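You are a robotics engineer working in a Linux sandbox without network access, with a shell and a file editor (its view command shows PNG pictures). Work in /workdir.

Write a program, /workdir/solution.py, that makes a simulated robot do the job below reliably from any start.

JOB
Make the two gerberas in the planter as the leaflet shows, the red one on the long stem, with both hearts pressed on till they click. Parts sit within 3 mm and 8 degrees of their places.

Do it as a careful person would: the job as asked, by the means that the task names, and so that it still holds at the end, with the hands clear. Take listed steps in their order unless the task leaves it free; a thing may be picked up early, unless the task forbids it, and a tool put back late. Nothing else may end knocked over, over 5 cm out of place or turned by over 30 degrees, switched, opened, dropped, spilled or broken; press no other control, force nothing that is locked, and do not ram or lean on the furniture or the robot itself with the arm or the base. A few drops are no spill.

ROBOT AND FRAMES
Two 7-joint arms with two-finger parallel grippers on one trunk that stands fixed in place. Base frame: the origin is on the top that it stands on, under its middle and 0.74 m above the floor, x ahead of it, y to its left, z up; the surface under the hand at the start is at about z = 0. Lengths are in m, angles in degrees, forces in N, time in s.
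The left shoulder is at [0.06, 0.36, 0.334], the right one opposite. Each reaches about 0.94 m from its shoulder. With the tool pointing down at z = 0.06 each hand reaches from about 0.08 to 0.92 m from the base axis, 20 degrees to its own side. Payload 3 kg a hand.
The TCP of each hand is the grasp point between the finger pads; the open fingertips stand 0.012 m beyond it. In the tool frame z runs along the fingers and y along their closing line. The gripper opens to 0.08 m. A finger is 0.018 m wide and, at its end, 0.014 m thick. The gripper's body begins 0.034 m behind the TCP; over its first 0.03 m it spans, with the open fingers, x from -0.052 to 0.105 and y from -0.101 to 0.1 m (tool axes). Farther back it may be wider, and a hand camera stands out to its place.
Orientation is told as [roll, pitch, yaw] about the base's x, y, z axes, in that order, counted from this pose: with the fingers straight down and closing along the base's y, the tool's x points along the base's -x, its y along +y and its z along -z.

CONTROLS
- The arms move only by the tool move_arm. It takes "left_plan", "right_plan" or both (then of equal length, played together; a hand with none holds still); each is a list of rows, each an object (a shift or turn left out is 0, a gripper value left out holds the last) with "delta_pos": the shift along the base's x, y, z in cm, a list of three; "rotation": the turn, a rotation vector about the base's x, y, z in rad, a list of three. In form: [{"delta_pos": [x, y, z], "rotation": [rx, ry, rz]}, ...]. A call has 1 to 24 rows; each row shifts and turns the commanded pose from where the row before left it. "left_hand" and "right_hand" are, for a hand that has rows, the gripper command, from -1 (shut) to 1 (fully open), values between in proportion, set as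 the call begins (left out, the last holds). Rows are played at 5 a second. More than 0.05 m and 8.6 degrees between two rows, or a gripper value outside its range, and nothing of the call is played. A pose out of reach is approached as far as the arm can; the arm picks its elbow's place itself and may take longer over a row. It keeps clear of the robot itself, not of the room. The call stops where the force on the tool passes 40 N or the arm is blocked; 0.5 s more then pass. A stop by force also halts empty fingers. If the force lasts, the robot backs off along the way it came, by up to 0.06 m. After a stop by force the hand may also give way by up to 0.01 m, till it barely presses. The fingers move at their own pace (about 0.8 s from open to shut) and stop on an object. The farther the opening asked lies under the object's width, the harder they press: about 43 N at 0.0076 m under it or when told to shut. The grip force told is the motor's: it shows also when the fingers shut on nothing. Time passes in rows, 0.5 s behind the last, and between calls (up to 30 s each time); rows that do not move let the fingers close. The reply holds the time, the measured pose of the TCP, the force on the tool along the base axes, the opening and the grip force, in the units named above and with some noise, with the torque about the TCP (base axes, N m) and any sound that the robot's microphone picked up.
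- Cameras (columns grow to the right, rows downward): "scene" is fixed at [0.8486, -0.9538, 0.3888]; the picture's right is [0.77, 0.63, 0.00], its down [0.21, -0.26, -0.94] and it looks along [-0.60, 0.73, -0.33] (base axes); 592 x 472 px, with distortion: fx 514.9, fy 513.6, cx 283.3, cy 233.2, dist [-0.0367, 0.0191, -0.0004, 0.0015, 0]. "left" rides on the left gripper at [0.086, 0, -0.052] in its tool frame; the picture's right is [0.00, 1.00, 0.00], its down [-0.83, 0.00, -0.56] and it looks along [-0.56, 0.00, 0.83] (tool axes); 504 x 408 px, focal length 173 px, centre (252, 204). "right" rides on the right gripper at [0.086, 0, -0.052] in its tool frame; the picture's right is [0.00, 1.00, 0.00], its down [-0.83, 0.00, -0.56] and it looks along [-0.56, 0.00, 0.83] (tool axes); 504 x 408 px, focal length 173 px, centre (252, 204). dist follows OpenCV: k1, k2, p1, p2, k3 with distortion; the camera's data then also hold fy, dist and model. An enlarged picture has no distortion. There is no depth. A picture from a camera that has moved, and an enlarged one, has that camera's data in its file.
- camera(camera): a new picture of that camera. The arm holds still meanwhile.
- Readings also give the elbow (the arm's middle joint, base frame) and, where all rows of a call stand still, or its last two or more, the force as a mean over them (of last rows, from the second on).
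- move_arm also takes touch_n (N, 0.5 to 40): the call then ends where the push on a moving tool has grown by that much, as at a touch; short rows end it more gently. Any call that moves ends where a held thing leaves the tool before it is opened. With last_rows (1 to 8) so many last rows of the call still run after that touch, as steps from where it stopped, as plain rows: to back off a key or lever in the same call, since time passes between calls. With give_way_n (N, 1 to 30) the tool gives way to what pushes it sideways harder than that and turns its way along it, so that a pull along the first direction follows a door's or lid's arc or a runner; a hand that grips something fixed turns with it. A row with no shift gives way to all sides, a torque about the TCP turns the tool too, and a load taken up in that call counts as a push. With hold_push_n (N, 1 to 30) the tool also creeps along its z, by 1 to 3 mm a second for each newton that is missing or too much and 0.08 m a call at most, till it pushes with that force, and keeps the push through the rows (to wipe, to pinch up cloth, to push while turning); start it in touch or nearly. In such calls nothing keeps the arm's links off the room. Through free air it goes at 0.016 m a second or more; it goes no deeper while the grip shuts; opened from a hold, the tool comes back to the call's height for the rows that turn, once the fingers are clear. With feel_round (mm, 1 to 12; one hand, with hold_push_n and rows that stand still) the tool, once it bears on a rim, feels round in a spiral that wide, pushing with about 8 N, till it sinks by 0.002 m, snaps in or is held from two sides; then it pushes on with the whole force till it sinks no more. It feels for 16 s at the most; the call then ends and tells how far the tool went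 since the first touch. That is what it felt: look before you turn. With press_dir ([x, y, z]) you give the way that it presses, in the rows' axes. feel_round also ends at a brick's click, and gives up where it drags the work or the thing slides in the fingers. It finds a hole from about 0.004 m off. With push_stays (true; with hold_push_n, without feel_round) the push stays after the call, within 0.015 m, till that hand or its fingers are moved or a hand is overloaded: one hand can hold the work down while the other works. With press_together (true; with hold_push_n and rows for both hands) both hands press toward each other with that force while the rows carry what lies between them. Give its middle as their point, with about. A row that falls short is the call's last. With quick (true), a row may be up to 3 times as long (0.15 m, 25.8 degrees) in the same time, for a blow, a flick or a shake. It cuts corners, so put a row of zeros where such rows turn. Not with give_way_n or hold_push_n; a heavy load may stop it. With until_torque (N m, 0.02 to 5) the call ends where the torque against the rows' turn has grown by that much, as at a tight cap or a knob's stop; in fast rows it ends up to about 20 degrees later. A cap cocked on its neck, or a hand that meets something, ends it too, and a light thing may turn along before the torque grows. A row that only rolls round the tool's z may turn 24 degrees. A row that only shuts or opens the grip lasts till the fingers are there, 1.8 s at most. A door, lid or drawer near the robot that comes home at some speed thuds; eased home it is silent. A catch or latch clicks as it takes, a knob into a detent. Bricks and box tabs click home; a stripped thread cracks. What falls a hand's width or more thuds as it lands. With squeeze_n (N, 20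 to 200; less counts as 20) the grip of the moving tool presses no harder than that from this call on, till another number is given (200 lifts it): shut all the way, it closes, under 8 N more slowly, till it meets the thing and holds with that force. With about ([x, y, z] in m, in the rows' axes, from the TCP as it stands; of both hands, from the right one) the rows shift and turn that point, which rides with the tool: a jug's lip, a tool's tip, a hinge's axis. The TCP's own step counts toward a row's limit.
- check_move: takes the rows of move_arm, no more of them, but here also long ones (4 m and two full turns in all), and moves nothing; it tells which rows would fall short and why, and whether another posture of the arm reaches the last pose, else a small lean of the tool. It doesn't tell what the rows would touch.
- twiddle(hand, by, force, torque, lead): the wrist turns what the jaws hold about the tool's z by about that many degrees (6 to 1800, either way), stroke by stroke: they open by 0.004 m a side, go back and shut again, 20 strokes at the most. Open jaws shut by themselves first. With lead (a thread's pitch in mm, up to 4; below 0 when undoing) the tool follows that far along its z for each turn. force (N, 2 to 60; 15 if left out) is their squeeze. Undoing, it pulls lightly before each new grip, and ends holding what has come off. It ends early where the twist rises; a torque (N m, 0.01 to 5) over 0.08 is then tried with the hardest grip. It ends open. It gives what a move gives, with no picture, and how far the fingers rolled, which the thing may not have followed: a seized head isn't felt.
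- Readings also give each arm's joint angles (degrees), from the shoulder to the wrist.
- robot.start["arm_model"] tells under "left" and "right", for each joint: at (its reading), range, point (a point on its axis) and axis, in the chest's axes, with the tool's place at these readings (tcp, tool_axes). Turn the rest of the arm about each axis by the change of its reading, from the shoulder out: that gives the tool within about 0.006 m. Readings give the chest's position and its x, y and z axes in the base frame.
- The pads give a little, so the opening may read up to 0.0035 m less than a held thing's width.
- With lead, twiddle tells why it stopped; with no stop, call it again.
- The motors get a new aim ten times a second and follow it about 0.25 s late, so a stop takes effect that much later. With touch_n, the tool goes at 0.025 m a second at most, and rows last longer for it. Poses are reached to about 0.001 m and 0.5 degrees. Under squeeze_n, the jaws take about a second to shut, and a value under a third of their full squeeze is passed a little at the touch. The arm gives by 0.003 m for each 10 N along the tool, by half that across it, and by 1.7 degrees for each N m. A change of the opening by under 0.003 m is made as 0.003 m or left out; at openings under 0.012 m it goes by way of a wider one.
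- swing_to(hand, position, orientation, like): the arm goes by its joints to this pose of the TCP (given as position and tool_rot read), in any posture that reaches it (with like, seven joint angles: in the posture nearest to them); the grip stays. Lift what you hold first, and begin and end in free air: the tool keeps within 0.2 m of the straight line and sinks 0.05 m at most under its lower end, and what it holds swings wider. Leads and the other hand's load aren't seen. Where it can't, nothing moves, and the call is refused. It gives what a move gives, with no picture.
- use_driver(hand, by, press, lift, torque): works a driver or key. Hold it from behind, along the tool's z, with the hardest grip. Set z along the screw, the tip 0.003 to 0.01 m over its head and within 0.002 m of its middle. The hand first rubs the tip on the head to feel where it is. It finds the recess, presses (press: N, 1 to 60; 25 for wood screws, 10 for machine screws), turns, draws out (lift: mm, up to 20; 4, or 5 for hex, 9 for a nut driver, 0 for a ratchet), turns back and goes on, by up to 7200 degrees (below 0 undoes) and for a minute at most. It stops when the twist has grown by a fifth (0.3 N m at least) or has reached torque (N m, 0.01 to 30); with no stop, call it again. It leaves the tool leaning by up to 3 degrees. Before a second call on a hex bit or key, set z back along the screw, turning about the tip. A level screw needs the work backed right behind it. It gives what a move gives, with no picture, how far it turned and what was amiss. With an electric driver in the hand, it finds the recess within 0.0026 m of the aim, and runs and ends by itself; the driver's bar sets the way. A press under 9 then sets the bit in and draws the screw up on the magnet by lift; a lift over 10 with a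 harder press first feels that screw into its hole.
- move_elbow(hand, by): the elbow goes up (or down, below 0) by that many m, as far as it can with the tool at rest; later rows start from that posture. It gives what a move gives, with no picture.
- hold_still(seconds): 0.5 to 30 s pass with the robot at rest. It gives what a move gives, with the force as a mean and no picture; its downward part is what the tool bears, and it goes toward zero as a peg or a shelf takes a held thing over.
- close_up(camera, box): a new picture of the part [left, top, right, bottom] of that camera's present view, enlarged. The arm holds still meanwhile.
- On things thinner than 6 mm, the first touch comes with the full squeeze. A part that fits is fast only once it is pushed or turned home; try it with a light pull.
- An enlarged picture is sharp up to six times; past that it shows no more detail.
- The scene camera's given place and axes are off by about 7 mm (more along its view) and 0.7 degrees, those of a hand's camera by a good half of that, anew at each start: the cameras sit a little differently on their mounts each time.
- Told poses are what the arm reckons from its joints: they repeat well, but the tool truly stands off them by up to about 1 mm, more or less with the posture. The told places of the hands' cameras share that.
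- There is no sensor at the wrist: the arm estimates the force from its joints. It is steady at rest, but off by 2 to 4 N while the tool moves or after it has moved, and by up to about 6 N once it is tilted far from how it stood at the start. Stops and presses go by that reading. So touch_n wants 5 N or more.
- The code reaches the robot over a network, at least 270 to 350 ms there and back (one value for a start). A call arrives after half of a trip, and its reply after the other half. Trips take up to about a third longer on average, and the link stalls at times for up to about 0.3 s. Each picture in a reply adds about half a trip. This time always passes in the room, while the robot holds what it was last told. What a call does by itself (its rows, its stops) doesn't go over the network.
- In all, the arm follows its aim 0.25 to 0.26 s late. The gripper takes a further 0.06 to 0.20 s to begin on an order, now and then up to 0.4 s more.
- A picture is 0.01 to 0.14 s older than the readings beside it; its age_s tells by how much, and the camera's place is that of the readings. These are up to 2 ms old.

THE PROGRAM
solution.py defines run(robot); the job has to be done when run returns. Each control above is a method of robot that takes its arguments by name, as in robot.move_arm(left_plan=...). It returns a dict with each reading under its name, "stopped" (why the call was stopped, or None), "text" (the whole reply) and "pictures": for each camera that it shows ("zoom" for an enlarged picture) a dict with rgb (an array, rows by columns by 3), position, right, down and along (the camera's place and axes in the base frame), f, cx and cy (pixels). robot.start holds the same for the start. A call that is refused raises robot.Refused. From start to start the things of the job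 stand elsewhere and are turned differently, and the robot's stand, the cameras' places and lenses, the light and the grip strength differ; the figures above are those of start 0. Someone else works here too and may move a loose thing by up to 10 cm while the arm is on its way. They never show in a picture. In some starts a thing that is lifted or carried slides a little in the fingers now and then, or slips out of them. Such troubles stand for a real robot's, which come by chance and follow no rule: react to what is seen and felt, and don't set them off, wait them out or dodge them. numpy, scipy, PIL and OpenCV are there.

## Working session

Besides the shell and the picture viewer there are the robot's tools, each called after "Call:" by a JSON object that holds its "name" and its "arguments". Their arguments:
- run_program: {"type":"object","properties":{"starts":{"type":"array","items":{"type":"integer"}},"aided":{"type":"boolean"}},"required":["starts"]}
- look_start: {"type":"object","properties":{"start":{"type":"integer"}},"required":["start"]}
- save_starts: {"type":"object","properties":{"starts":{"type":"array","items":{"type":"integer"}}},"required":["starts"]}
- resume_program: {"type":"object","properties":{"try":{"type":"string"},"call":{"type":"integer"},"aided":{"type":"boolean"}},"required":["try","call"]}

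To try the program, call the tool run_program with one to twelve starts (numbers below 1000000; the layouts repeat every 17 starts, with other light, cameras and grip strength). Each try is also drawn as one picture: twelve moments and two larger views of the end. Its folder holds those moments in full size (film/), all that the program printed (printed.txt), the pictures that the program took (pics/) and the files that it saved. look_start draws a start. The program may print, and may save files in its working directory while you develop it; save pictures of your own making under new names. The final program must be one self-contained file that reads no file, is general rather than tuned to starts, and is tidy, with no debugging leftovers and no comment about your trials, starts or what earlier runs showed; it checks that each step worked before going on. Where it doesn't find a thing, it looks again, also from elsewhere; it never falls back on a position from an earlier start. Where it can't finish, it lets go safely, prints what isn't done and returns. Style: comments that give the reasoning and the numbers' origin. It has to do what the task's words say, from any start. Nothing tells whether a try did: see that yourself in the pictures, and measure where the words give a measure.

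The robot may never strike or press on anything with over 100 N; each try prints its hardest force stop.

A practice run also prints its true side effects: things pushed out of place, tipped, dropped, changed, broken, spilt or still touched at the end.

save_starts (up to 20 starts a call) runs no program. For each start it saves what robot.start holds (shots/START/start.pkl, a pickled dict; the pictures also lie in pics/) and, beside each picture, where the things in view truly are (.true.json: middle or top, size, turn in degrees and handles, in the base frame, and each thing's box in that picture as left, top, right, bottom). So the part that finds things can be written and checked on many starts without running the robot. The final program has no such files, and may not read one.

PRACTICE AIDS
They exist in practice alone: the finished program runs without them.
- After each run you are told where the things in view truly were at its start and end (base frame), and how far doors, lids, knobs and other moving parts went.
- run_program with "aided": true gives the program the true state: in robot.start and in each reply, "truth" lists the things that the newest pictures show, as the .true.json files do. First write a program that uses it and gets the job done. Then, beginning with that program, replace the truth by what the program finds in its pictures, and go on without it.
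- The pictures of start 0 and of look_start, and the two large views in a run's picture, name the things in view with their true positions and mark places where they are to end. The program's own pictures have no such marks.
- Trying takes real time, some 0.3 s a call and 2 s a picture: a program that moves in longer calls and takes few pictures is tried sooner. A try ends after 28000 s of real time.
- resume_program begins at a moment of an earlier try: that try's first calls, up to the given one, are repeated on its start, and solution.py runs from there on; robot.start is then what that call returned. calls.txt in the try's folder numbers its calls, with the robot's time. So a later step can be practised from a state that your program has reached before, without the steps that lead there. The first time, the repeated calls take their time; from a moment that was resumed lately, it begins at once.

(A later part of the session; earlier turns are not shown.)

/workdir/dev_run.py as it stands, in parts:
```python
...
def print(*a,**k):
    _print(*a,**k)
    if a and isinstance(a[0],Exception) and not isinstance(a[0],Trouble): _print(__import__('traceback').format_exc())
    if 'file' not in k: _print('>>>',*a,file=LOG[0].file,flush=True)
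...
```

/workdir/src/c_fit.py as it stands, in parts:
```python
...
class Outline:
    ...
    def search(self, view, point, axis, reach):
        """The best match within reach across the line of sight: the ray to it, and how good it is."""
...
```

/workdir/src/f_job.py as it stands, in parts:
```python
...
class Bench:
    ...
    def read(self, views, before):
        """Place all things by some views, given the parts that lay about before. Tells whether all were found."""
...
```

```bash
cd /workdir && cat src/d_hand.py; cat dev_log.py dev_run.py dev_truth.py
```

```text
# ---------------------------------------------------------------- one arm, hand and camera

CAMERA = np.array([0.086, 0, -0.052])                       # in the tool's axes, as drawn
CAMERA_AXES = np.array([[0, 1, 0], [-0.8267, 0, -0.5626], [-0.5626, 0, 0.8267]]).T


class Trouble(Exception):
    """A step did not work out; what was begun has to be taken up anew."""


class Refusal(Trouble):
    """The robot would not do as it was told, and nothing has moved."""


class Lost(Trouble):
    """A thing is not where it was last seen."""


class Slipped(Lost):
    """A part has dropped out of the fingers."""


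class Impasse(Lost):
    """There is nothing to try, short of looking at it all anew."""


class Hand:
    """Commands to one arm. The readings are shared with the other hand."""

    def __init__(self, robot, name, readings):
        self.robot, self.name, self.readings = robot, name, readings
        self.arm = Arm(name, robot.start)
        self.lens = robot.start["pictures"][name]
        self.other = None
        self.mount = np.zeros(6)        # how the camera sits off its drawn place: shift and turn, in its axes
        self.calibrated = False
        self.held = None                # the part in the fingers, in the tool's axes
        self.bias = 0                   # what to add to where its outline seems to be
        self.askew = False              # whether it has shown not to sit there as it should
        self.strain = np.zeros(3)       # how far the arm's aim lies beyond the tool, which bears on something
        self.sounds = ""
        self.bound_for = None           # the tool's place and axes at the end of the route that it follows
        self.shunned = []               # such ends at which the present step has gone wrong

    @property
    def tcp(self):
        return np.array(self.readings[self.name + "_position"])

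    @property
    def axes(self):
        return Rotation.from_euler("xyz", self.readings[self.name + "_tool_rot"], degrees=True).as_matrix() @ TOOL_DOWN

    @property
    def q(self):
        return np.radians(self.readings[self.name + "_joint angles"]) * self.arm.sign

    @property
    def opening(self):
        return self.readings[self.name + "_width"]

    @property
    def force(self):
        return np.array(self.readings[self.name + "_wrist_force"])

    def load(self):
        return self.held.balls() if self.held else ()

    def carried(self, part=None):
        """The held part, or another that is given in the tool's axes, in the base frame."""
        part = part or self.held
        return Part(part.kind, self.tcp + self.axes @ part.point, self.axes @ part.axis)

    def call(self, control, **arguments):
        try:
            reply = getattr(self.robot, control)(**arguments)
        except self.robot.Refused as refusal:
            raise Refusal(f"{control} was refused: {refusal}") from None
        self.readings.update((key, reply[key]) for key in reply.keys() & self.readings.keys())
        self.sounds += str(reply.get("heard", ""))
        if self.held and ("left the tool" in str(reply.get("stopped")) or self.opening < 0.4 * self.held.width):
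            kind, self.held, self.strain = self.held.kind, None, np.zeros(3)
            raise Slipped(f"the {kind.name} has slipped out of the fingers")
        return reply

    def rows(self, shift, spin=np.zeros(3), step=0.03):
        n = int(np.clip(np.ceil(max(np.linalg.norm(shift) / step, np.linalg.norm(spin) / 0.1)), 1, 24))
        return {self.name + "_plan": [{"delta_pos": (100 * shift / n).tolist(), "rotation": (spin / n).tolist()}] * n}

    def push(self, shift, force):
        """Move slowly against something, until the push has grown by the force. Tells whether the tool bears on it."""
        aim = self.tcp + self.strain + shift
        stopped = self.call("move_arm", touch_n=force, **self.rows(shift, step=0.002))["stopped"]
        self.strain = np.zeros(3) if stopped else aim - self.tcp
        return bool(stopped) or self.strain[2] < -0.0012

    def go(self, tcp, axes=None, wary=False):
        """Move straight through free air; a wary move ends at a touch."""
        for _ in range(2):
            spin = np.zeros(3) if axes is None else Rotation.from_matrix(axes @ self.axes.T).as_rotvec()
            rows, self.strain = self.rows(tcp - self.tcp - self.strain, spin), np.zeros(3)
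            stopped = self.call("move_arm", **rows, **(dict(touch_n=10) if wary else {}))["stopped"]
            # A touch at the very end of the way does no harm.
            if np.linalg.norm(tcp - self.tcp) < (0.0015 if stopped else 0.003):
                return
            if stopped:
                break
        raise Trouble(f"the {self.name} hand did not get there: {stopped or 'out of reach'}")

    def rise(self, height):
        self.go(self.tcp + height * UP)

    def settle(self, place, spot=np.zeros(3)):
        """Bring a spot that rides with the tool within 0.7 mm of a place; the joints don't move by much less."""
        for _ in range(4):
            miss = place - self.tcp - self.axes @ spot
            if np.linalg.norm(miss) < 0.0007:
                return
            self.go(self.tcp + miss)

    def can_go(self, *places):
        """Whether the robot's own guard against meeting itself lets the hand go straight from place to place."""
        rows = [row for shift in np.diff([self.tcp, *places], axis=0) for row in self.rows(shift)[self.name + "_plan"]]
        return not any("fall short" in key for key in self.call("check_move", **{self.name + "_plan": rows[:24]}))

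    def swing(self, way):
        """Move the joints straight from posture to posture, in legs short enough for swing_to's own limits.
        Tells whether it got to the end; it halts before, where the arm has chosen a posture over 11 degrees off."""
        self.strain, legs = np.zeros(3), [self.q]
        for goal in way:
            count = int((abs(goal - legs[-1]) / [0.8, 0.7, 0.9, 0.9, 1.2, 1.0, 2.2]).max()) + 1
            legs += list(np.linspace(legs[-1], goal, count + 1)[1:])
        for last, q in zip(legs, legs[1:]):
            if abs(last - self.q).max() > 0.2:
                return False
            tcp, axes = self.arm.frames(q)[6]
            try:
                reply = self.call("swing_to", hand=self.name, position=tcp.tolist(), orientation=roll_pitch_yaw(axes),
                                  like=np.degrees(q * self.arm.sign).tolist())
            except Refusal:
                reply = self.trace(q)
            if reply["stopped"] or np.linalg.norm(tcp - self.tcp) > 0.01:
                raise Trouble(f"the {self.name} arm's swing was stopped: {reply['stopped']}")
        return True

    def trace(self, goal):
        """The same way in rows, which may pass nearer to the other arm than swing_to does."""
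        tcp, axes = self.arm.frames(np.linspace(self.q, goal, 25))[6]
        spins = Rotation.from_matrix(axes[1:] @ np.swapaxes(axes[:-1], 1, 2)).as_rotvec()
        plan = {self.name + "_plan": [{"delta_pos": (100 * shift).tolist(), "rotation": spin.tolist()}
                                      for shift, spin in zip(np.diff(tcp, axis=0), spins)]}
        if any("fall short" in key for key in self.call("check_move", **plan)):
            raise Trouble(f"the {self.name} arm would meet the robot itself")
        return self.call("move_arm", **plan)

    def grip(self, opening):
        self.call("move_arm", **{self.name + "_plan": [{}], self.name + "_hand": opening / 0.04 - 1})

    def holds(self, width):
        """The pads give, so the opening reads up to 3.5 mm under the width."""
        return -0.0036 < self.opening - width < 0.003

    def let_go(self, opening):
        self.held = None
        self.grip(opening)

    def clicked(self):
        return "snap" in self.sounds or "click" in self.sounds

    def shun(self):
        if self.bound_for:
            self.shunned.append(self.bound_for)
        self.bound_for = None

    def seated(self, eye, axes):
        """The camera's true place and axes, from those that it has as drawn."""
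        return eye + axes @ self.mount[:3], axes @ Rotation.from_rotvec(self.mount[3:]).as_matrix()

    def seen_through(self, picture):
        """A picture that this camera has just taken."""
        axes = np.column_stack([picture["right"], picture["down"], picture["along"]])
        return View(picture, *self.seated(self.tcp + axes @ (CAMERA @ CAMERA_AXES), axes))

    def look(self):
        return self.seen_through(self.call("camera", camera=self.name)["pictures"][self.name])

    def look_closely(self, places):
        """The whole picture at four times the size, with the detail filled in where these places are."""
        whole = self.look()
        width, height = whole.size
        rgb = cv2.resize(whole.rgb, None, fx=4, fy=4, interpolation=cv2.INTER_CUBIC)
        tiles = np.floor(whole.pixels(places) / whole.size * 4).astype(int)
        for (i, j), count in zip(*np.unique(tiles, axis=0, return_counts=True)):
            if 0 <= i < 4 and 0 <= j < 4 and count > 0.01 * len(places):
                box = (np.array([i, j, i + 1, j + 1]) * np.tile(whole.size, 2) / 4).tolist()
                tile = self.call("close_up", camera=self.name, box=box)["pictures"]["zoom"]["rgb"]
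                area = rgb[j * height:(j + 1) * height, i * width:(i + 1) * width]
                # Each picture has its own exposure.
                gain = np.median(area, (0, 1)) / np.maximum(np.median(tile, (0, 1)), 1)
                area[:] = np.clip(cv2.resize(np.asarray(tile), (width, height)) * gain, 0, 255)
        cx, cy = 4 * (whole.middle + 0.5)
        return View(dict(rgb=rgb, f=4 * whole.f, cx=cx, cy=cy), whole.eye, whole.axes)

    def look_at(self, points, margin):
        """An enlarged picture that holds these points with a margin round them."""
        right, down, along = (self.axes @ CAMERA_AXES).T
        whole = self.seen_through(dict(self.lens, right=right, down=down, along=along))
        points = np.reshape(points, (-1, 3))
        pixels, margin = whole.pixels(points), margin * max(map(whole.scale, points))
        # Six times is the most that shows more detail.
        half = whole.size * np.clip(((np.ptp(pixels, axis=0) / 2 + margin) / whole.size).max(), 1 / 12, 1 / 2)
        middle = np.clip((pixels.min(0) + pixels.max(0)) / 2, half, whole.size - half)
        box = np.r_[middle - half, middle + half].tolist()
        return self.seen_through(self.call("close_up", camera=self.name, box=box)["pictures"]["zoom"])

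    def sighted(self, expected, flat):
        """A part between the fingers as the camera shows it, both in the tool's axes; or None.
        One view can't tell depth, so the part is taken to have moved only square to the direction flat."""
        part = self.carried(expected)
        view = (self.look_at([part.point, part.point - 0.06 * part.axis], 0.015) if part.kind in STEMS
                else self.look_at(part.point, part.kind.width + 0.003))
        ray, match = outline_of(part.kind).sight(view, part.point, part.axis, 0.008)
        if match < 0.3:
            return None
        flat = self.axes @ flat
        point = view.eye + ray * ((part.point - view.eye) @ flat / (ray @ flat))
        return Part(part.kind, (point - self.tcp) @ self.axes, expected.axis)

    def remeasure(self):
        """Find how the held part sits now. Its weight may have drawn it down along its axis,
        and a stem that has met something may have swung about the closing line, which the pads hold least."""
        held, part = self.held, self.carried()
        if held.kind not in STEMS:
            seen = self.sighted(Part(held.kind, held.point - self.bias, held.axis), np.cross(CLOSING, held.axis))
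            if seen is None:
                self.askew = True
                raise Trouble(f"the {held.kind.name} is not between the fingers as it should be")
            held.point += held.axis * ((seen.point + self.bias - held.point) @ held.axis)
            return
        outline, whole = stem_outline(held.kind), self.look_at([part.point, part.foot() - 0.03 * part.axis], 0.015)
        length = held.point @ held.axis
        pivot, lengths = held.point - length * held.axis, length + np.arange(-0.03, 0.005, 0.0005)[:, None]
        options = []
        for swing in np.radians(np.arange(-16, 16.1, 0.5) if self.askew else [0]):
            axis = turn(1, swing) @ held.axis
            tips = self.tcp + (pivot + lengths * axis) @ self.axes.T
            scores = outline.match(whole, tips, self.axes @ axis) - 0.3 * abs(swing)
            options.append((scores.max(), Part(held.kind, tips[scores.argmax()], self.axes @ axis)))
        # Against a green ground the foot barely shows, and a wrong swing may look as good at first.
        best = []
        for _, stem in sorted(options, key=lambda option: -option[0]):
            if len(best) < 4 and all(np.linalg.norm(stem.axis - other.axis) > 0.03 for other in best):
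                best.append(stem)
        views = [self.look_at([best[0].point, best[0].point - 0.06 * best[0].axis], 0.015),
                 self.look_at([stem.foot() for stem in best], 0.03)]
        # The camera can't tell a shift towards itself from a lean, so the stem is taken to stay between the pads.
        fits = [outline.polish(views, stem.point, stem.axis, 0.0003 * np.array([stem.axis, self.axes[:, 1]]),
                               0.003 * across(stem.axis)) for stem in best]
        point, axis, _ = max(fits, key=lambda fit: fit[2] - 0.3 * np.linalg.norm(fit[1] - part.axis))
        self.held = Part(held.kind, (point - self.tcp) @ self.axes, axis @ self.axes)
        # Its lean is certain again once two looks agree within about a degree.
        self.askew = self.askew and np.linalg.norm(self.held.axis - held.axis) > 0.02

# ---- development only: a log of the calls
import pickle,time
class Logged:
    def __init__(self,robot):
        self.robot=robot; self.start=robot.start; self.Refused=robot.Refused; self.n=0; self.pics=0; self.truth=robot.start.get('truth'); self.file=open('log.txt','w'); self.t0=time.time()
    def __getattr__(self,name):
        def call(**k):
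            import sys
            who=[]; f=sys._getframe(2)
            while f and len(who)<3:
                if f.f_code.co_name not in('call','run','<lambda>','<module>','_run_code','_run_module_code','run_path','_run_module_as_main'): who.append(f.f_code.co_name)
                f=f.f_back
            try: r=getattr(self.robot,name)(**k)
            except self.Refused as e:
                print('REFUSED',name,e,k.get('hand'),np.round(k.get('position',0),3),np.round(k.get('like',0)),file=self.file,flush=True); raise
            self.n+=1
            if r.get('truth') is not None and r.get('pictures'): self.truth=r['truth']
            n=k.get('hand') or k.get('camera') or ('left' if 'left_plan' in k else 'right')
            line=f"{self.n} {time.time()-self.t0:.0f}s {name} {n} {'<'.join(who)}"
            if name in('camera','close_up'): self.pics+=1; line+=f' #{self.pics}'
            if n+'_position' in r:
                line+=f" t={r['clock']} {r[n+'_position']} {r[n+'_tool_rot']} F{r[n+'_wrist_force']} w={r[n+'_width']} q={np.round(r[n+'_joint angles']).astype(int).tolist()}".replace(', ',',')
                if 'like' in k: line+=' dq=%.1f'%abs(np.array(k['like'])-r[n+'_joint angles']).max()
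            extra={a:b for a,b in r.items() if a not in self.start and 'mean' not in a and a not in('truth','pictures','taken','every row is in reach') and 'allow a turn' not in a and 'times' not in a}
            print(line,r.get('stopped') or '',extra or '',file=self.file,flush=True)
            return r
        return call

import sys
def note(*a): print(*a,file=LOG[0].file,flush=True)
LOG=[]
_print=print
def print(*a,**k):
    _print(*a,**k)
    if a and isinstance(a[0],Exception) and not isinstance(a[0],Trouble): _print(__import__('traceback').format_exc())
    if 'file' not in k: _print('>>>',*a,file=LOG[0].file,flush=True)
_sight=Outline.sight
def sight(self,view,point,axis,reach):
    ray,m=_sight(self,view,point,axis,reach); d=point-view.eye; off=ray*(d@axis/(ray@axis))-d; who=sys._getframe(1).f_code.co_name
    LOG[0].cases.append(dict(pic=LOG[0].pics,eye=view.eye,axes=view.axes,f=view.f,middle=view.middle,point=point,axis=axis,reach=reach,who=who,match=m,outline=(self.arcs,self.sides,self.rough,self.leaning)))
    note('   sight %.2f'%m,(off*1000).round(1),who); return ray,m
Outline.sight=sight
def odd():
    for t in LOG[0].truth or []:
        if t['name'] in NAMES and t['tilt']>3: note('>>> odd',t['name'],t['centre'],'yaw',t['yaw'],'tilt',t['tilt'],t['foot_top_z'])
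_read=Bench.read
def read(self,views,before):
    r=_read(self,views,before); note('READ',r,[(p.kind.name[:9],*p.point[:2].round(3).tolist()) for p in self.loose()],np.round(self.room.planter[0],3) if self.room.planter else None); odd(); return r
Bench.read=read
_pick=Job.pick
def pick(self,part,g): note('PICK',part.kind.name,part.point.round(3),g.hand.name,'worth %.3f'%g.worth,'pitch %.2f'%upright_pitch(g.held),g.direct,'tilt %.0f'%np.degrees(np.arccos(part.axis[2]))); return _pick(self,part,g)
Job.pick=pick
_rem=Hand.remeasure
def remeasure(self):
    p,a=self.held.point.copy(),self.held.axis.copy(); _rem(self)
    note('SLIDE',((self.held.point-p)*1000).round(1),np.degrees(self.held.axis-a).round(1))
Hand.remeasure=remeasure
_lower=Job.lower
def lower(self,hand,axes,mouth,depth):
    n=LOG[0].n; _lower(self,hand,axes,mouth,depth); note('SHORT',hand.held.kind.name,round(1000*(hand.carried().foot()[2]-mouth[2]+depth),1),'calls',LOG[0].n-n,'off',(1000*(hand.carried().foot()-mouth)[:2]).round(1))
Job.lower=lower
_run=run
def run(robot):
    LOG.append(Logged(robot)); LOG[0].cases=[]
    try: _run(LOG[0])
    finally: pickle.dump(LOG[0].cases,open('cases.pkl','wb'))
_best=Search.best
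def best(self,place,reach):
    s,p=_best(self,place,reach); note('>>> SEARCH',self.kind.name,place.round(3),'score %.2f'%s,p.middle().round(3),'tilt %.0f'%np.degrees(np.arccos(p.axis[2])),'pics',LOG[0].pics); odd()
    r=self.room; pickle.dump(dict(kind=self.kind.name,aim=place,reach=reach,views=[dict(jpg=cv2.imencode('.png',v.rgb)[1],eye=v.eye,axes=v.axes,f=v.f,middle=v.middle) for v in self.views],
        state=dict(leaflet=r.leaflet,planter=r.planter,block=r.block,parts=[(p.kind.name,p.point,p.axis) for p in r.parts])),open('search%d.pkl'%LOG[0].n,'wb'))
    return s,p
Search.best=best

# ---- development only: the room from the true state
NAMES={'short green stem':SHORT_STEM,'long green stem':LONG_STEM,'green sepal ring':SEPAL,'large yellow petal ring':LARGE_YELLOW,'large red petal ring':LARGE_RED,'small yellow petal ring':SMALL_YELLOW,'small red petal ring':SMALL_RED,'brown flower heart':HEART}
def room_from_truth(job,T,first=True):
    room=job.room
    for t in T:
        c=np.array(t['centre']); yaw=np.radians(t['yaw'])
        if t['name']=='leaflet':
            back=heading(yaw+np.pi/2); back*=np.sign(back@c)
            room.leaflet=(level(c)-back*0.0965,back,0.215)
        elif t['name']=='stick planter':
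            if room.planter is None or apart(room.planter[0],c)>0.004:
                room.planter=(level(c)+UP*.052,yaw)
                s=[room.planter[0]+k*0.0595*heading(yaw) for k in(-1,1)]
                job.sockets=sorted(s,key=lambda p:p[1])
        elif t['name']=='stem block': room.block=(level(c)+UP*.03,yaw)
        elif t['name'] in NAMES:
            k=NAMES[t['name']]; p=level(c)+UP*k.height
            if t['foot_top_z'][0]>0.01 or t['tilt']>10: continue
            old=[o for o in job.loose(k) if apart(o.point,p)<0.12]
            if old and (not first or min(apart(o.point,p) for o in old)<.01): min(old,key=lambda o:apart(o.point,p)).point=p
            elif not any(h.held and h.held.kind is k and apart(h.tcp,p)<0.02 for h in job.hands): room.parts.append(Part(k,p))
    if first:
        m,b,_=room.leaflet; pts=[p.point for p in room.parts]+[m+k*.21*np.cross(UP,b) for k in(-1,1)]+[h.arm.shoulder for h in job.hands]
        job.table=cv2.convexHull(np.array(pts,np.float32)[:,:2].copy())
```

```bash
cd /workdir && ls runs | tail -30; ls runs/049* | head -20; grep -h "shows" runs/049*/log.txt | grep sight | head -0; for d in runs/049*; do echo -n "$d: "; grep "shows" $d/log.txt | grep sight | tail -2 | cut -c1-50 | tr '\n' ' '; echo; done
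```

```text
043_start181
043_start182
043_start183
043_start184
044_start182
045_start173
045_start174
045_start175
045_start182
046_start174
046_start175
046_start182
047_start182
047_start185
048_start186
048_start187
048_start188
048_start189
049_start190
049_start191
049_start192
049_start194
049_start195
049_start196
049_start197
049_start198
049_start199
049_start200
049_start201
049_start202
runs/049_start190:
calls.txt
cases.pkl
film
film.png
log.txt
pics
printed.txt
solution.py

runs/049_start191:
calls.txt
cases.pkl
film
film.png
log.txt
pics
printed.txt
search216.pkl
search381.pkl
runs/049_start190:    sight 0.86 [0.1 0.2 0. ] shows    sight 0.82 [0.1 0.4 0. ] shows 
runs/049_start191:    sight 0.83 [ 0.2 -0.1  0. ] shows    sight 0.80 [-0.2  0.6  0. ] shows 
runs/049_start192:    sight 0.89 [-0.1  0.   0. ] shows    sight 0.80 [-0.4 -0.   0. ] shows 
runs/049_start194:    sight 0.94 [ 0.4 -0.4  0. ] shows    sight 0.75 [ 1.2 -1.1  0. ] shows 
runs/049_start195:    sight 0.86 [ 0.7 -0.6  0. ] shows    sight 0.68 [-0.5 -1.7  0. ] shows 
runs/049_start196:    sight 0.87 [ 0.  -0.2  0. ] shows    sight 0.69 [-0.7 -0.4  0. ] shows 
runs/049_start197:    sight 0.75 [0.4 0.7 0. ] shows    sight 0.69 [ 0.2 -0.5  0. ] shows 
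runs/049_start198:    sight 0.91 [-1.4 -1.3  0. ] shows    sight 0.63 [0.5 0.2 0. ] shows 
runs/049_start199:    sight 0.85 [ 0.3 -0.1  0. ] shows    sight 0.78 [-0.5  0.4  0. ] shows 
runs/049_start200:    sight 0.89 [ 0.  -0.1  0. ] shows    sight 0.67 [ 1.  -0.1  0. ] shows 
runs/049_start201:    sight 0.91 [-0.4  0.6  0. ] shows    sight 0.81 [-0.9 -0.3  0. ] shows 
runs/049_start202:    sight 0.80 [ 0.2 -0.7  0. ] shows    sight 0.70 [ 3.2 -0.3  0. ] shows 
```

```bash
cd /workdir && for d in runs/04[2-9]*; do [ -f $d/log.txt ] || continue; echo -n "$d: "; grep "shows" $d/log.txt | grep sight | tail -2 | sed 's/sight//; s/shows//' | cut -c1-40 | tr '\n' ' '; echo; done | cut -c1-110; tail -42 runs/049_start202/log.txt | cut -c1-190 | head -36
```

```text
runs/042_start160:     0.95 [ 0.2 -0.2  0. ]      0.64 [-0.8  2.7  0. ]  
runs/042_start161:     0.81 [ 0.5 -0.4  0. ]      0.58 [1.4 0.2 0. ]  
runs/042_start162:     0.77 [-2.6  0.4  0. ]      0.82 [-1.  -0.1  0. ]  
runs/042_start163:     0.82 [-0.  -0.1  0. ]      0.80 [-0.1  0.2  0. ]  
runs/042_start164:     0.86 [0.4 0.6 0. ]      0.66 [0.6 0.6 0. ]  
runs/042_start165:     0.81 [-0.4  0.7  0. ]      0.76 [-0.5  0.7  0. ]  
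runs/042_start166:     0.89 [0.4 0.3 0. ]      0.78 [-0.1  0.1  0. ]  
runs/042_start167:     0.89 [-0.2  0.4  0. ]      0.73 [-0.7 -0.3  0. ]  
runs/042_start168:     0.95 [0.  0.7 0. ]      0.75 [-0.4  0.4  0. ]  
runs/042_start169:     0.88 [-0.3 -0.2  0. ]      0.65 [ 0.8 -0.2  0. ]  
runs/042_start170:     0.81 [ 0.2 -1.8  0. ]      0.67 [ 1.  -0.5  0. ]  
runs/042_start171:     0.96 [ 0.5 -0.2  0. ]      0.78 [0.3 0.5 0. ]  
runs/043_start172:     0.95 [-0.   0.7  0. ]      0.72 [0.4 0.3 0. ]  
runs/043_start173:     0.89 [0.1 0.5 0. ]      0.85 [0.1 0.5 0. ]  
runs/043_start174:     0.88 [-0.1  0.1  0. ]      0.77 [-0.2  0.2  0. ]  
runs/043_start175:     0.79 [0.1 0.4 0. ]      0.73 [0.5 0.3 0. ]  
runs/043_start177:     0.91 [0.  0.1 0. ]      0.70 [0.1 0.2 0. ]  
runs/043_start178:     0.81 [-0.3  0.4  0. ]      0.78 [-0.2 -0.   0. ]  
runs/043_start179:     0.89 [-0.7 -0.1  0. ]      0.78 [-0.7  0.2  0. ]  
runs/043_start180:     0.97 [ 0.6 -0.1  0. ]      0.84 [ 0.3 -0.3  0. ]  
runs/043_start181:     0.96 [0.2 0.3 0. ]      0.69 [0.6 0.1 0. ]  
runs/043_start182: 
runs/043_start183:     0.88 [-0.5  0.   0. ]      0.82 [ 1.2 -3.9  0. ]  
runs/043_start184:     0.91 [0.7 0.8 0. ]      0.69 [0.4 0.  0. ]  
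runs/044_start182:     0.86 [0.4 0.4 0. ]      0.80 [ 0.7 -0.1  0. ]  
runs/045_start173:     0.68 [ 0.1 -0.6  0. ]      0.43 [ 0.1 -4.8  0. ]  
runs/045_start174:     0.81 [0.5 1.  0. ]      0.77 [-0.6  0.7  0. ]  
runs/045_start175:     0.82 [0.4 0.2 0. ]      0.78 [-0.3 -0.8  0. ]  
runs/045_start182:     0.93 [-0.5  0.1  0. ]      0.67 [0.1 0.3 0. ]  
runs/046_start174:     0.91 [-0.2 -0.2  0. ]      0.77 [0.5 0.4 0. ]  
runs/046_start175:     0.74 [ 0.3 -0.1  0. ]      0.69 [-0.4 -0.8  0. ]  
runs/046_start182:     0.59 [ 0.3 -0.2  0. ]      0.57 [0.  0.1 0. ]  
runs/047_start182:     0.91 [ 0.5 -0.1  0. ]      0.72 [ 0.1 -0.1  0. ]  
runs/047_start185:     0.90 [0.3 0.5 0. ]      0.79 [-0.3 -0.7  0. ]  
runs/048_start186:     0.74 [-0.2 -1.3  0. ]  
runs/048_start187:     0.86 [-0.1  0.6  0. ]      0.62 [ 0.2 -0.3  0. ]  
runs/048_start188: 
runs/048_start189:     0.91 [-0.2 -0.3  0. ]      0.68 [-0.8 -0.6  0. ]  
runs/049_start190:     0.86 [0.1 0.2 0. ]      0.82 [0.1 0.4 0. ]  
runs/049_start191:     0.83 [ 0.2 -0.1  0. ]      0.80 [-0.2  0.6  0. ]  
runs/049_start192:     0.89 [-0.1  0.   0. ]      0.80 [-0.4 -0.   0. ]  
runs/049_start194:     0.94 [ 0.4 -0.4  0. ]      0.75 [ 1.2 -1.1  0. ]  
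runs/049_start195:     0.86 [ 0.7 -0.6  0. ]      0.68 [-0.5 -1.7  0. ]  
runs/049_start196:     0.87 [ 0.  -0.2  0. ]      0.69 [-0.7 -0.4  0. ]  
runs/049_start197:     0.75 [0.4 0.7 0. ]      0.69 [ 0.2 -0.5  0. ]  
runs/049_start198:     0.91 [-1.4 -1.3  0. ]      0.63 [0.5 0.2 0. ]  
runs/049_start199:     0.85 [ 0.3 -0.1  0. ]      0.78 [-0.5  0.4  0. ]  
runs/049_start200:     0.89 [ 0.  -0.1  0. ]      0.67 [ 1.  -0.1  0. ]  
runs/049_start201:     0.91 [-0.4  0.6  0. ]      0.81 [-0.9 -0.3  0. ]  
runs/049_start202:     0.80 [ 0.2 -0.7  0. ]      0.70 [ 3.2 -0.3  0. ]  
   sight 0.99 [-0.8  0.1  0. ] measure
481 1098s check_move left can_go<measure<pick  
482 1101s move_arm left go<measure<pick t=796.6 [0.395,-0.3071,0.0558] [0.0,14.1,-94.9] F[-0.8,-0.5,-0.5] w=0.0416 q=[69,68,-8,49,1,75,-30]  
483 1102s close_up left look_at<measure<pick #156  
   sight 0.90 [-0.5  0.2  0. ] measure
484 1103s move_arm left go<pick<pick t=799.6 [0.3972,-0.2691,0.0459] [-0.1,14.5,-95.0] F[-1.4,-1.4,0.2] w=0.0416 q=[69,59,-8,67,0,66,-31]  
485 1105s move_arm left go<pick<pick t=801.7 [0.398,-0.2628,0.0178] [-0.2,14.6,-94.9] F[-0.3,0.0,-0.2] w=0.0416 q=[69,62,-8,68,0,64,-31]  
486 1106s move_arm left go<settle<pick t=802.7 [0.398,-0.2623,0.0164] [-0.1,14.5,-94.9] F[-0.3,-0.2,-0.5] w=0.0416 q=[69,61,-8,68,0,63,-31]  
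487 1107s close_up left look_at<sighted<close_on #157  
   sight 0.83 [-0.2  0.   0. ] sighted
488 1108s move_arm left grip<close_on<pick t=804.9 [0.398,-0.2623,0.0165] [-0.1,14.5,-95.0] F[-0.3,-0.3,-0.5] w=0.0266 q=[69,61,-8,68,0,63,-31]  
489 1110s close_up left look_at<sighted<close_on #158  
   sight 0.74 [-0.6  0.   0. ] sighted
490 1112s move_arm left go<pick<pick t=807.1 [0.3955,-0.2867,0.1132] [-0.2,14.6,-95.0] F[0.5,-0.2,-1.7] w=0.0266 q=[69,57,-8,61,-1,75,-30]  
491 1115s swing_to left swing<follow<travel t=809.4 [0.3326,-0.2544,0.2203] [2.3,15.6,-97.5] F[0.0,-1.6,-0.2] w=0.0266 q=[80,37,-15,82,-1,75,-31] dq=0.6  
492 1117s swing_to left swing<follow<travel t=811.0 [0.2702,-0.1821,0.293] [0.1,14.5,-100.0] F[0.1,-2.1,-1.3] w=0.0266 q=[88,16,-19,103,-2,75,-30] dq=2.8  
493 1117s check_move left can_go<approach<thread  
494 1119s close_up left look_at<measure<thread #159  
   sight 0.60 [-0.6 -0.7  0. ] measure
495 1120s check_move left can_go<measure<thread  
496 1124s move_arm left go<measure<thread t=816.3 [0.2629,-0.2254,0.2322] [0.1,14.5,-100.0] F[1.5,-1.0,0.2] w=0.0266 q=[87,26,-16,96,0,71,-29]  
497 1125s close_up left look_at<measure<thread #160  
   sight 0.58 [0.  0.8 0. ] measure
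498 1128s move_arm left go<lower<lower t=818.2 [0.27,-0.1821,0.2323] [0.1,14.4,-100.0] F[0.2,-1.5,-1.7] w=0.0266 q=[86,19,-17,107,-2,67,-29]  
499 1129s close_up left look_at<sighted<remeasure #161  
   sight 0.78 [-0.  -0.4  0. ] sighted
SLIDE [ 0.1 -0.  -0.4] [0. 0. 0.]
500 1131s move_arm left go<settle<lower t=820.0 [0.27,-0.1817,0.206] [0.1,14.5,-100.0] F[0.4,-0.6,-0.2] w=0.0266 q=[86,21,-16,108,-2,64,-29]  
501 1136s move_arm left push<lower<lower t=822.6 [0.2699,-0.1826,0.196] [0.1,14.5,-100.0] F[0.9,-0.7,1.1] w=0.0266 q=[86,22,-16,108,-2,63,-29] stopped in row 8 (left hand): the force on the 
SHORT heart 1.4 calls 4 off [-0.1 -0.8]
502 1140s move_arm left push<press_home<thread t=824.1 [0.2703,-0.1822,0.1957] [0.2,14.3,-100.0] F[0.6,-0.9,8.2] w=0.0266 q=[85,22,-16,108,-2,63,-29]  
503 1144s move_arm left push<press_home<thread t=825.6 [0.2705,-0.1819,0.1954] [0.3,14.2,-100.0] F[0.7,-0.9,13.9] w=0.0266 q=[85,22,-16,109,-2,62,-29]  
504 1148s move_arm left push<press_home<thread t=827.1 [0.2703,-0.1831,0.194] [0.4,14.0,-99.9] F[1.1,-1.0,19.6] w=0.0266 q=[85,22,-16,109,-2,62,-29]  {'heard': 'snap'}
505 1150s move_arm left go<rise<press_home t=828.2 [0.2705,-0.182,0.1941] [0.3,14.5,-99.9] F[1.2,-0.9,0.8] w=0.0266 q=[85,22,-16,108,-2,62,-29]  
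506 1153s move_arm left go<thread<place t=829.3 [0.2709,-0.1822,0.1942] [-0.1,14.6,-100.0] F[1.2,-0.8,0.1] w=0.0266 q=[85,22,-16,108,-1,63,-29]  
507 1156s move_arm left grip<let_go<place t=830.6 [0.2701,-0.1817,0.1942] [-0.1,14.7,-100.0] F[0.5,-0.4,-0.3] w=0.0397 q=[85,22,-16,108,-2,63,-29]  
```

```bash
cd /workdir && cat > z4.py <<'E'
import glob,re,numpy as np
rows=[]
for d in sorted(glob.glob('runs/04[2-9]*')):
    try: L=open(d+'/log.txt').read().split('\n')
    except: continue
    for i,l in enumerate(L):
        if l.startswith('SHORT heart'):
            seg=L[i:i+25]
            lg=[s for s in seg if 'let_go<place' in s]; sh=[s for s in seg if 'sight' in s and 'shows' in s]
            pre=[s for s in seg if 'go<thread<place' in s]
            if not lg or not sh or not pre: continue
            f=lambda s:[np.array(eval(x)) for x in re.findall(r'\[[-0-9.,]+\]',s)[:3]]
            p,r,F=f(lg[0]); p0,r0,F0=f(pre[0])
            off=np.array([float(x) for x in re.search(r'\[(.*)\]',sh[0]).group(1).split()])
            yaw=np.radians(r[2]); cl=np.array([-np.sin(yaw),np.cos(yaw),0]); fw=np.array([np.cos(yaw),np.sin(yaw),0])
            rows.append((np.linalg.norm(off),d[5:],r[1],p[2],off@cl,off@fw,(F0-F)@cl,(F0-F)@fw,(F0-F)[2],1000*(p-p0)@cl,1000*(p-p0)@fw))
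for r in sorted(rows,reverse=True)[:40]: print('%.1f %s pitch %.0f z %.4f closing %.1f fwd %.1f dF %.1f %.1f %.1f  move %.1f %.1f'%r)
print(len(rows), np.unique(np.round([r[2]/14 for r in rows]),return_counts=True))
E
python3 z4.py; sed -n 1,80p src/c_fit.py | grep -n "HEART" ; grep -n "HEART\b.*=\|^SMALL_\|^LARGE_\|^SEPAL\|def as_gripped" -A1 src/*.py | cut -c1-160 | head -30
```

```text
4.1 043_start183 pitch 0 z 0.1935 closing -1.2 fwd 3.9 dF -0.1 0.4 0.2  move -0.1 -0.1
3.2 049_start202 pitch 15 z 0.1942 closing 3.2 fwd -0.3 dF 0.8 0.3 0.4  move -0.9 -0.4
2.8 042_start160 pitch 14 z 0.1941 closing 2.8 fwd -0.1 dF 0.2 -0.3 0.2  move 0.0 -0.1
2.6 042_start162 pitch -0 z 0.1584 closing -2.6 fwd 0.5 dF 1.3 -0.6 -1.1  move 0.1 -0.3
1.9 049_start198 pitch 0 z 0.1578 closing -1.7 fwd -0.9 dF -0.4 0.1 0.2  move 0.0 0.0
1.8 042_start170 pitch 0 z 0.1583 closing 1.5 fwd 1.0 dF 2.0 0.4 0.7  move 1.0 -0.4
1.8 049_start195 pitch 28 z 0.1952 closing -1.3 fwd 1.2 dF -0.5 -1.7 0.5  move -0.2 -0.0
1.6 049_start194 pitch 14 z 0.1944 closing -1.5 fwd 0.6 dF 0.2 0.5 0.3  move 0.0 0.0
1.4 042_start161 pitch 29 z 0.1958 closing -0.5 fwd 1.3 dF -0.5 0.1 0.2  move 0.0 0.0
1.1 042_start170 pitch 14 z 0.1946 closing 0.8 fwd 0.8 dF 0.4 -0.6 -0.5  move -0.2 0.5
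1.1 043_start184 pitch 14 z 0.1597 closing 0.9 fwd 0.6 dF 0.1 -0.2 0.5  move 0.0 0.0
1.0 049_start200 pitch -0 z 0.1927 closing 0.8 fwd 0.6 dF -0.3 -0.1 0.3  move 0.0 0.0
1.0 042_start162 pitch 0 z 0.1940 closing 0.9 fwd 0.5 dF 0.0 -1.1 2.0  move 0.2 0.0
1.0 048_start189 pitch 29 z 0.1950 closing -0.8 fwd -0.5 dF -0.3 -0.1 0.0  move 0.5 0.1
0.9 049_start201 pitch 0 z 0.1923 closing 0.9 fwd -0.4 dF 0.2 -0.2 0.1  move 0.0 0.0
0.9 049_start195 pitch 29 z 0.1600 closing -0.7 fwd 0.6 dF 0.4 0.3 -0.1  move 0.0 0.0
0.9 046_start175 pitch -0 z 0.1936 closing -0.8 fwd -0.4 dF -0.7 0.2 -1.0  move 0.0 0.0
0.9 042_start165 pitch -0 z 0.1939 closing 0.7 fwd -0.4 dF -0.0 0.1 0.3  move -0.1 -0.0
0.8 042_start164 pitch 29 z 0.1958 closing -0.0 fwd 0.8 dF 0.5 0.5 0.4  move 0.0 0.0
0.8 042_start169 pitch 29 z 0.1989 closing -0.4 fwd 0.7 dF -0.2 0.1 0.1  move -0.6 -1.0
0.8 049_start197 pitch 0 z 0.1585 closing -0.8 fwd -0.2 dF -2.1 0.2 0.1  move 0.1 0.2
0.8 042_start165 pitch 0 z 0.1582 closing 0.8 fwd 0.1 dF 0.2 0.0 0.7  move -0.1 0.0
0.8 049_start196 pitch 0 z 0.1927 closing 0.8 fwd 0.1 dF 0.1 -0.3 0.2  move 0.1 0.1
0.8 047_start185 pitch 15 z 0.1939 closing -0.3 fwd -0.7 dF 1.1 -0.0 0.0  move 0.0 0.0
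0.8 042_start167 pitch -0 z 0.1933 closing -0.6 fwd -0.4 dF -0.0 0.3 0.6  move -0.1 -0.1
0.7 049_start202 pitch 0 z 0.1573 closing 0.7 fwd -0.0 dF 0.2 -0.0 0.4  move -0.1 1.1
0.7 043_start179 pitch -0 z 0.1933 closing 0.5 fwd 0.6 dF -0.3 -0.1 -0.3  move 0.0 0.0
0.7 049_start201 pitch 14 z 0.1592 closing 0.6 fwd -0.4 dF 0.3 -0.1 0.5  move 0.0 0.0
0.7 042_start164 pitch -0 z 0.1584 closing 0.7 fwd 0.2 dF 0.6 -0.0 0.7  move 0.0 0.0
0.7 044_start182 pitch 0 z 0.1943 closing -0.2 fwd 0.7 dF 0.4 -0.2 -0.5  move 0.1 0.0
0.7 043_start179 pitch 0 z 0.1574 closing -0.6 fwd 0.4 dF 0.5 0.5 0.5  move 0.0 0.0
0.7 043_start172 pitch 14 z 0.1630 closing 0.7 fwd -0.1 dF -0.4 0.1 0.4  move 0.0 0.0
0.7 042_start168 pitch -0 z 0.1578 closing -0.7 fwd -0.1 dF -0.6 -0.0 0.5  move 0.0 0.0
0.6 049_start199 pitch 0 z 0.1933 closing 0.4 fwd -0.5 dF -0.1 0.1 0.3  move 0.0 -0.1
0.6 046_start174 pitch 0 z 0.1925 closing 0.6 fwd 0.2 dF 1.9 -1.5 0.3  move -1.0 -0.1
0.6 042_start161 pitch 29 z 0.1614 closing -0.5 fwd 0.4 dF -1.5 0.8 0.4  move 1.0 0.1
0.6 049_start191 pitch 0 z 0.1936 closing 0.5 fwd -0.4 dF 0.6 0.1 0.2  move 0.1 -1.0
0.6 048_start187 pitch 0 z 0.1577 closing -0.5 fwd -0.3 dF 0.6 -0.1 0.2  move 0.0 0.0
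0.6 043_start181 pitch 29 z 0.1960 closing -0.4 fwd 0.5 dF -0.5 0.4 0.7  move 0.2 -0.2
0.6 043_start180 pitch -0 z 0.1576 closing -0.0 fwd 0.6 dF 1.3 0.5 -0.2  move 0.0 0.0
84 (array([-0.,  1.,  2.]), array([51, 21, 12]))
src/b_plan.py:9:SEPAL = Kind("sepal ring", "green", 0.0265, 0.011, 0.019)
src/b_plan.py:10:LARGE_YELLOW = Kind("large yellow ring", "yellow", 0.0455, 0.011, 0.019)
src/b_plan.py:11:LARGE_RED = Kind("large red ring", "red", 0.0455, 0.011, 0.019)
src/b_plan.py:12:SMALL_YELLOW = Kind("small yellow ring", "yellow", 0.0325, 0.011, 0.019)
src/b_plan.py:13:SMALL_RED = Kind("small red ring", "red", 0.0325, 0.011, 0.019)
src/b_plan.py:14:HEART = Kind("heart", "brown", 0.0142, 0.014, 0.028)
src/b_plan.py-15-STEMS = (SHORT_STEM, LONG_STEM)
--
src/b_plan.py:76:def as_gripped(kind, pitch, shift=0.0, lowest=None):
src/b_plan.py-77-    """Where a standing part is to lie in the tool's axes, for a tool at this pitch.
```

```bash
cd /workdir && sed -n 1,125p src/b_plan.py; grep -n "HEART_OUTLINE\|def meeting_point" -A6 src/c_fit.py | head -60
```

```text
# ---------------------------------------------------------------- the things

# Sizes as the kit measures in enlarged pictures; width is what the fingers close on.
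Kind = namedtuple("Kind", "name colour radius height width")
SHORT_STEM = Kind("short stem", "green", 0.0085, 0.131, 0.006)
LONG_STEM = Kind("long stem", "green", 0.0085, 0.166, 0.006)
SEPAL = Kind("sepal ring", "green", 0.0265, 0.011, 0.019)
LARGE_YELLOW = Kind("large yellow ring", "yellow", 0.0455, 0.011, 0.019)
LARGE_RED = Kind("large red ring", "red", 0.0455, 0.011, 0.019)
SMALL_YELLOW = Kind("small yellow ring", "yellow", 0.0325, 0.011, 0.019)
SMALL_RED = Kind("small red ring", "red", 0.0325, 0.011, 0.019)
HEART = Kind("heart", "brown", 0.0142, 0.014, 0.028)
STEMS = (SHORT_STEM, LONG_STEM)
COLOURS = ("yellow", "red")
# The leaflet's steps, each for the yellow and then the red flower: the hand then meets less in its way.
STEPS = (STEMS, (SEPAL, SEPAL), (LARGE_YELLOW, LARGE_RED), (SMALL_YELLOW, SMALL_RED), (HEART, HEART))
KINDS = tuple(dict.fromkeys(kind for step in STEPS for kind in step))

JAWS = 0.08             # the gripper's full opening

# Measured like the kit: length, width and height of the planter and of the block that the stems stand in.
PLANTER = np.array([0.214, 0.074, 0.052])
BLOCK = np.array([0.17, 0.06, 0.03])
SOCKET_DEPTH = 0.032
PETALS = 0.004          # how thick a ring is beside its hub
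PIN = 0.041             # a stem's thin end above its collar, which takes the rings and the heart
HEART_TRAVEL = 0.003    # how far above its seat a heart bears until it is pressed
LEAFLET_WIDTH, LEAFLET_HEIGHT, LEAFLET_DEPTH = 0.42, 0.265, 0.19
LEAFLET_LEAN = np.radians(30)
# The strip along the wall, behind the leaflet's lower edge, where things like tape and pens are kept.
STORE_FRONT, STORE_HEIGHT = 0.09, 0.11


class Part:
    """A part of the kit: the middle of its top, and the way that its top faces."""

    def __init__(self, kind, point, axis=UP, sure=True):
        self.kind, self.point, self.axis = kind, np.array(point, float), np.array(axis, float)
        self.width = kind.width     # between the fingers
        self.sure = sure            # false after a fall or a move, until it has been looked at from close by

    def foot(self):
        return self.point - self.axis * self.kind.height

    def middle(self):
        return self.point - self.axis * self.kind.height / 2

    def stands(self):
        """Whether it is as the kit lays it out: upright, with its foot at the table."""
        return self.axis[2] > 0.999 and self.foot()[2] < 0.001

    def distance(self, points):
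        if self.kind in STEMS:
            return to_rod(points, self.foot(), self.point, 0.007)
        return np.minimum(to_drum(points, self.foot(), self.kind.width / 2, self.kind.height, self.axis),
                          to_drum(points, self.foot(), self.kind.radius, PETALS, self.axis))

    def corners(self):
        rim = circle(12) @ tipped(self.axis).T * (self.kind.radius + 0.004)
        return np.vstack([self.point + rim, self.foot() + rim])

    def balls(self):
        if self.kind in STEMS:
            return [(*p, 0.009) for p in np.linspace(self.foot() + 0.008 * self.axis, self.point, 9)]
        rim = circle(10) @ tipped(self.axis).T
        return [(*p, 0.009) for p in self.foot() + 0.005 * self.axis + rim * (self.kind.radius - 0.008)]


def upright_pitch(held):
    """The tool's pitch at which a held part stands upright."""
    return np.arctan2(held.axis[0], -held.axis[2])


def as_gripped(kind, pitch, shift=0.0, lowest=None):
    """Where a standing part is to lie in the tool's axes, for a tool at this pitch.

    With a shift along the closing line, the hand keeps off something and one finger sweeps the part in."""
    axis = np.array([np.sin(pitch), 0, -np.cos(pitch)])
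    if kind in STEMS:
        return Part(kind, 0.018 * axis, axis)       # the pads then lie wholly on the pin and leave the collar in view
    # The fingers' lowest corner stays just over the table or the petals. A leaning finger
    # is shifted, so that its 18 mm wide end crosses the part's axis nearer to that corner.
    lowest = lowest or (0.0025 if kind is HEART else PETALS + 0.0008)
    inset = 0.009 - 0.0045 * min(abs(pitch) / 0.45, 1)
    crossing = np.array([np.sign(pitch) * (inset - 0.009), shift, 0.012])
    return Part(kind, crossing + axis * (kind.height - lowest - inset * abs(np.sin(pitch))), axis)


def by_the_corners(kind):
    """More such places, for getting at a ring or heart where every millimetre counts: the fingers
    stay higher up, with 4 mm of their width past the part's axis and their opening used to within 3 mm."""
    grips = [as_gripped(kind, 0, shift, lowest=0.006 if kind is HEART else 0.007) for shift in (0, 0.023, -0.023)]
    return [Part(kind, held.point + [off, 0, 0], held.axis) for held in grips for off in (-0.005, 0.005)]


def by_the_hub(kind, lean):
    """Where a fallen ring or heart is to lie, whose height is known only to 2 mm."""
    return as_gripped(kind, lean, lowest=0.0035 if kind is HEART else PETALS + 0.0022)


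def upside_down(kind, lean):
    """The same for one that lies on its head, and is taken across its whole width."""
    upright = as_gripped(kind, lean, lowest=0.0022)
    held = Part(kind, upright.foot(), -upright.axis)
    held.width = min(2 * kind.radius, JAWS)
    if held.width == JAWS:
        # A large ring is wider than the jaws. It is wedged between their edges, with its middle 15 mm beyond these.
        held.point += (0.015 + 0.009 * np.cos(lean) ** 2) * np.cross(held.axis, CLOSING) * np.sign(lean or 1)
    return held


def by_the_shaft(kind, pitch, share):
    """The same for a stem that lies flat, taken at a share of its length from the tip.
    The pitch is that at which it would stand upright."""
    axis = np.array([np.sin(pitch), 0, -np.cos(pitch)])
    held = Part(kind, np.array([0, 0, 0.0075]) + share * kind.height * axis, axis)
    held.width = 0.008
    return held


def box_corners(box, size):
    corners = np.array([(x, y, z) for x in (-0.5, 0.5) for y in (-0.5, 0.5) for z in (-1, 0)])
    return box[0] + corners * size @ turn(2, box[1]).T
129:def meeting_point(eyes, rays, height, doubt):
130-    """The point nearest to some rays (each good to 0.2 mm), at a height known within the doubt."""
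131-    rows = [np.eye(3) - np.outer(ray, ray) for ray in rays]
132-    a = np.vstack(rows + [UP * 0.0002 / doubt])
133-    b = np.concatenate([row @ eye for row, eye in zip(rows, eyes)] + [[height * 0.0002 / doubt]])
134-    point = np.linalg.lstsq(a, b, rcond=None)[0]
135-    return point, max(np.linalg.norm(row @ (point - eye)) for row, eye in zip(rows, eyes))
--
142:HEART_OUTLINE = Outline([(0.014, -0.014, -90, 90, 1), (0.0133, -0.003, 100, 260, 0.6)],
143-                        [(0.014, -0.013, 0.014, -0.007, 0.3)], rough=0.0007)
144-SOCKET_OUTLINE = Outline([(0.0079, -0.0003, 0, 360, 1), (0.0058, 0, 0, 360, 0.5), (0.0043, -0.0018, 0, 360, 1)])
145-
146-
147-def pin_outline(rings=0):
148-    """A stem's tip and pin, with its collar or the topmost of so many rings."""
--
163:    return pin_outline() if kind in STEMS else HEART_OUTLINE if kind is HEART else HUB_OUTLINE
```

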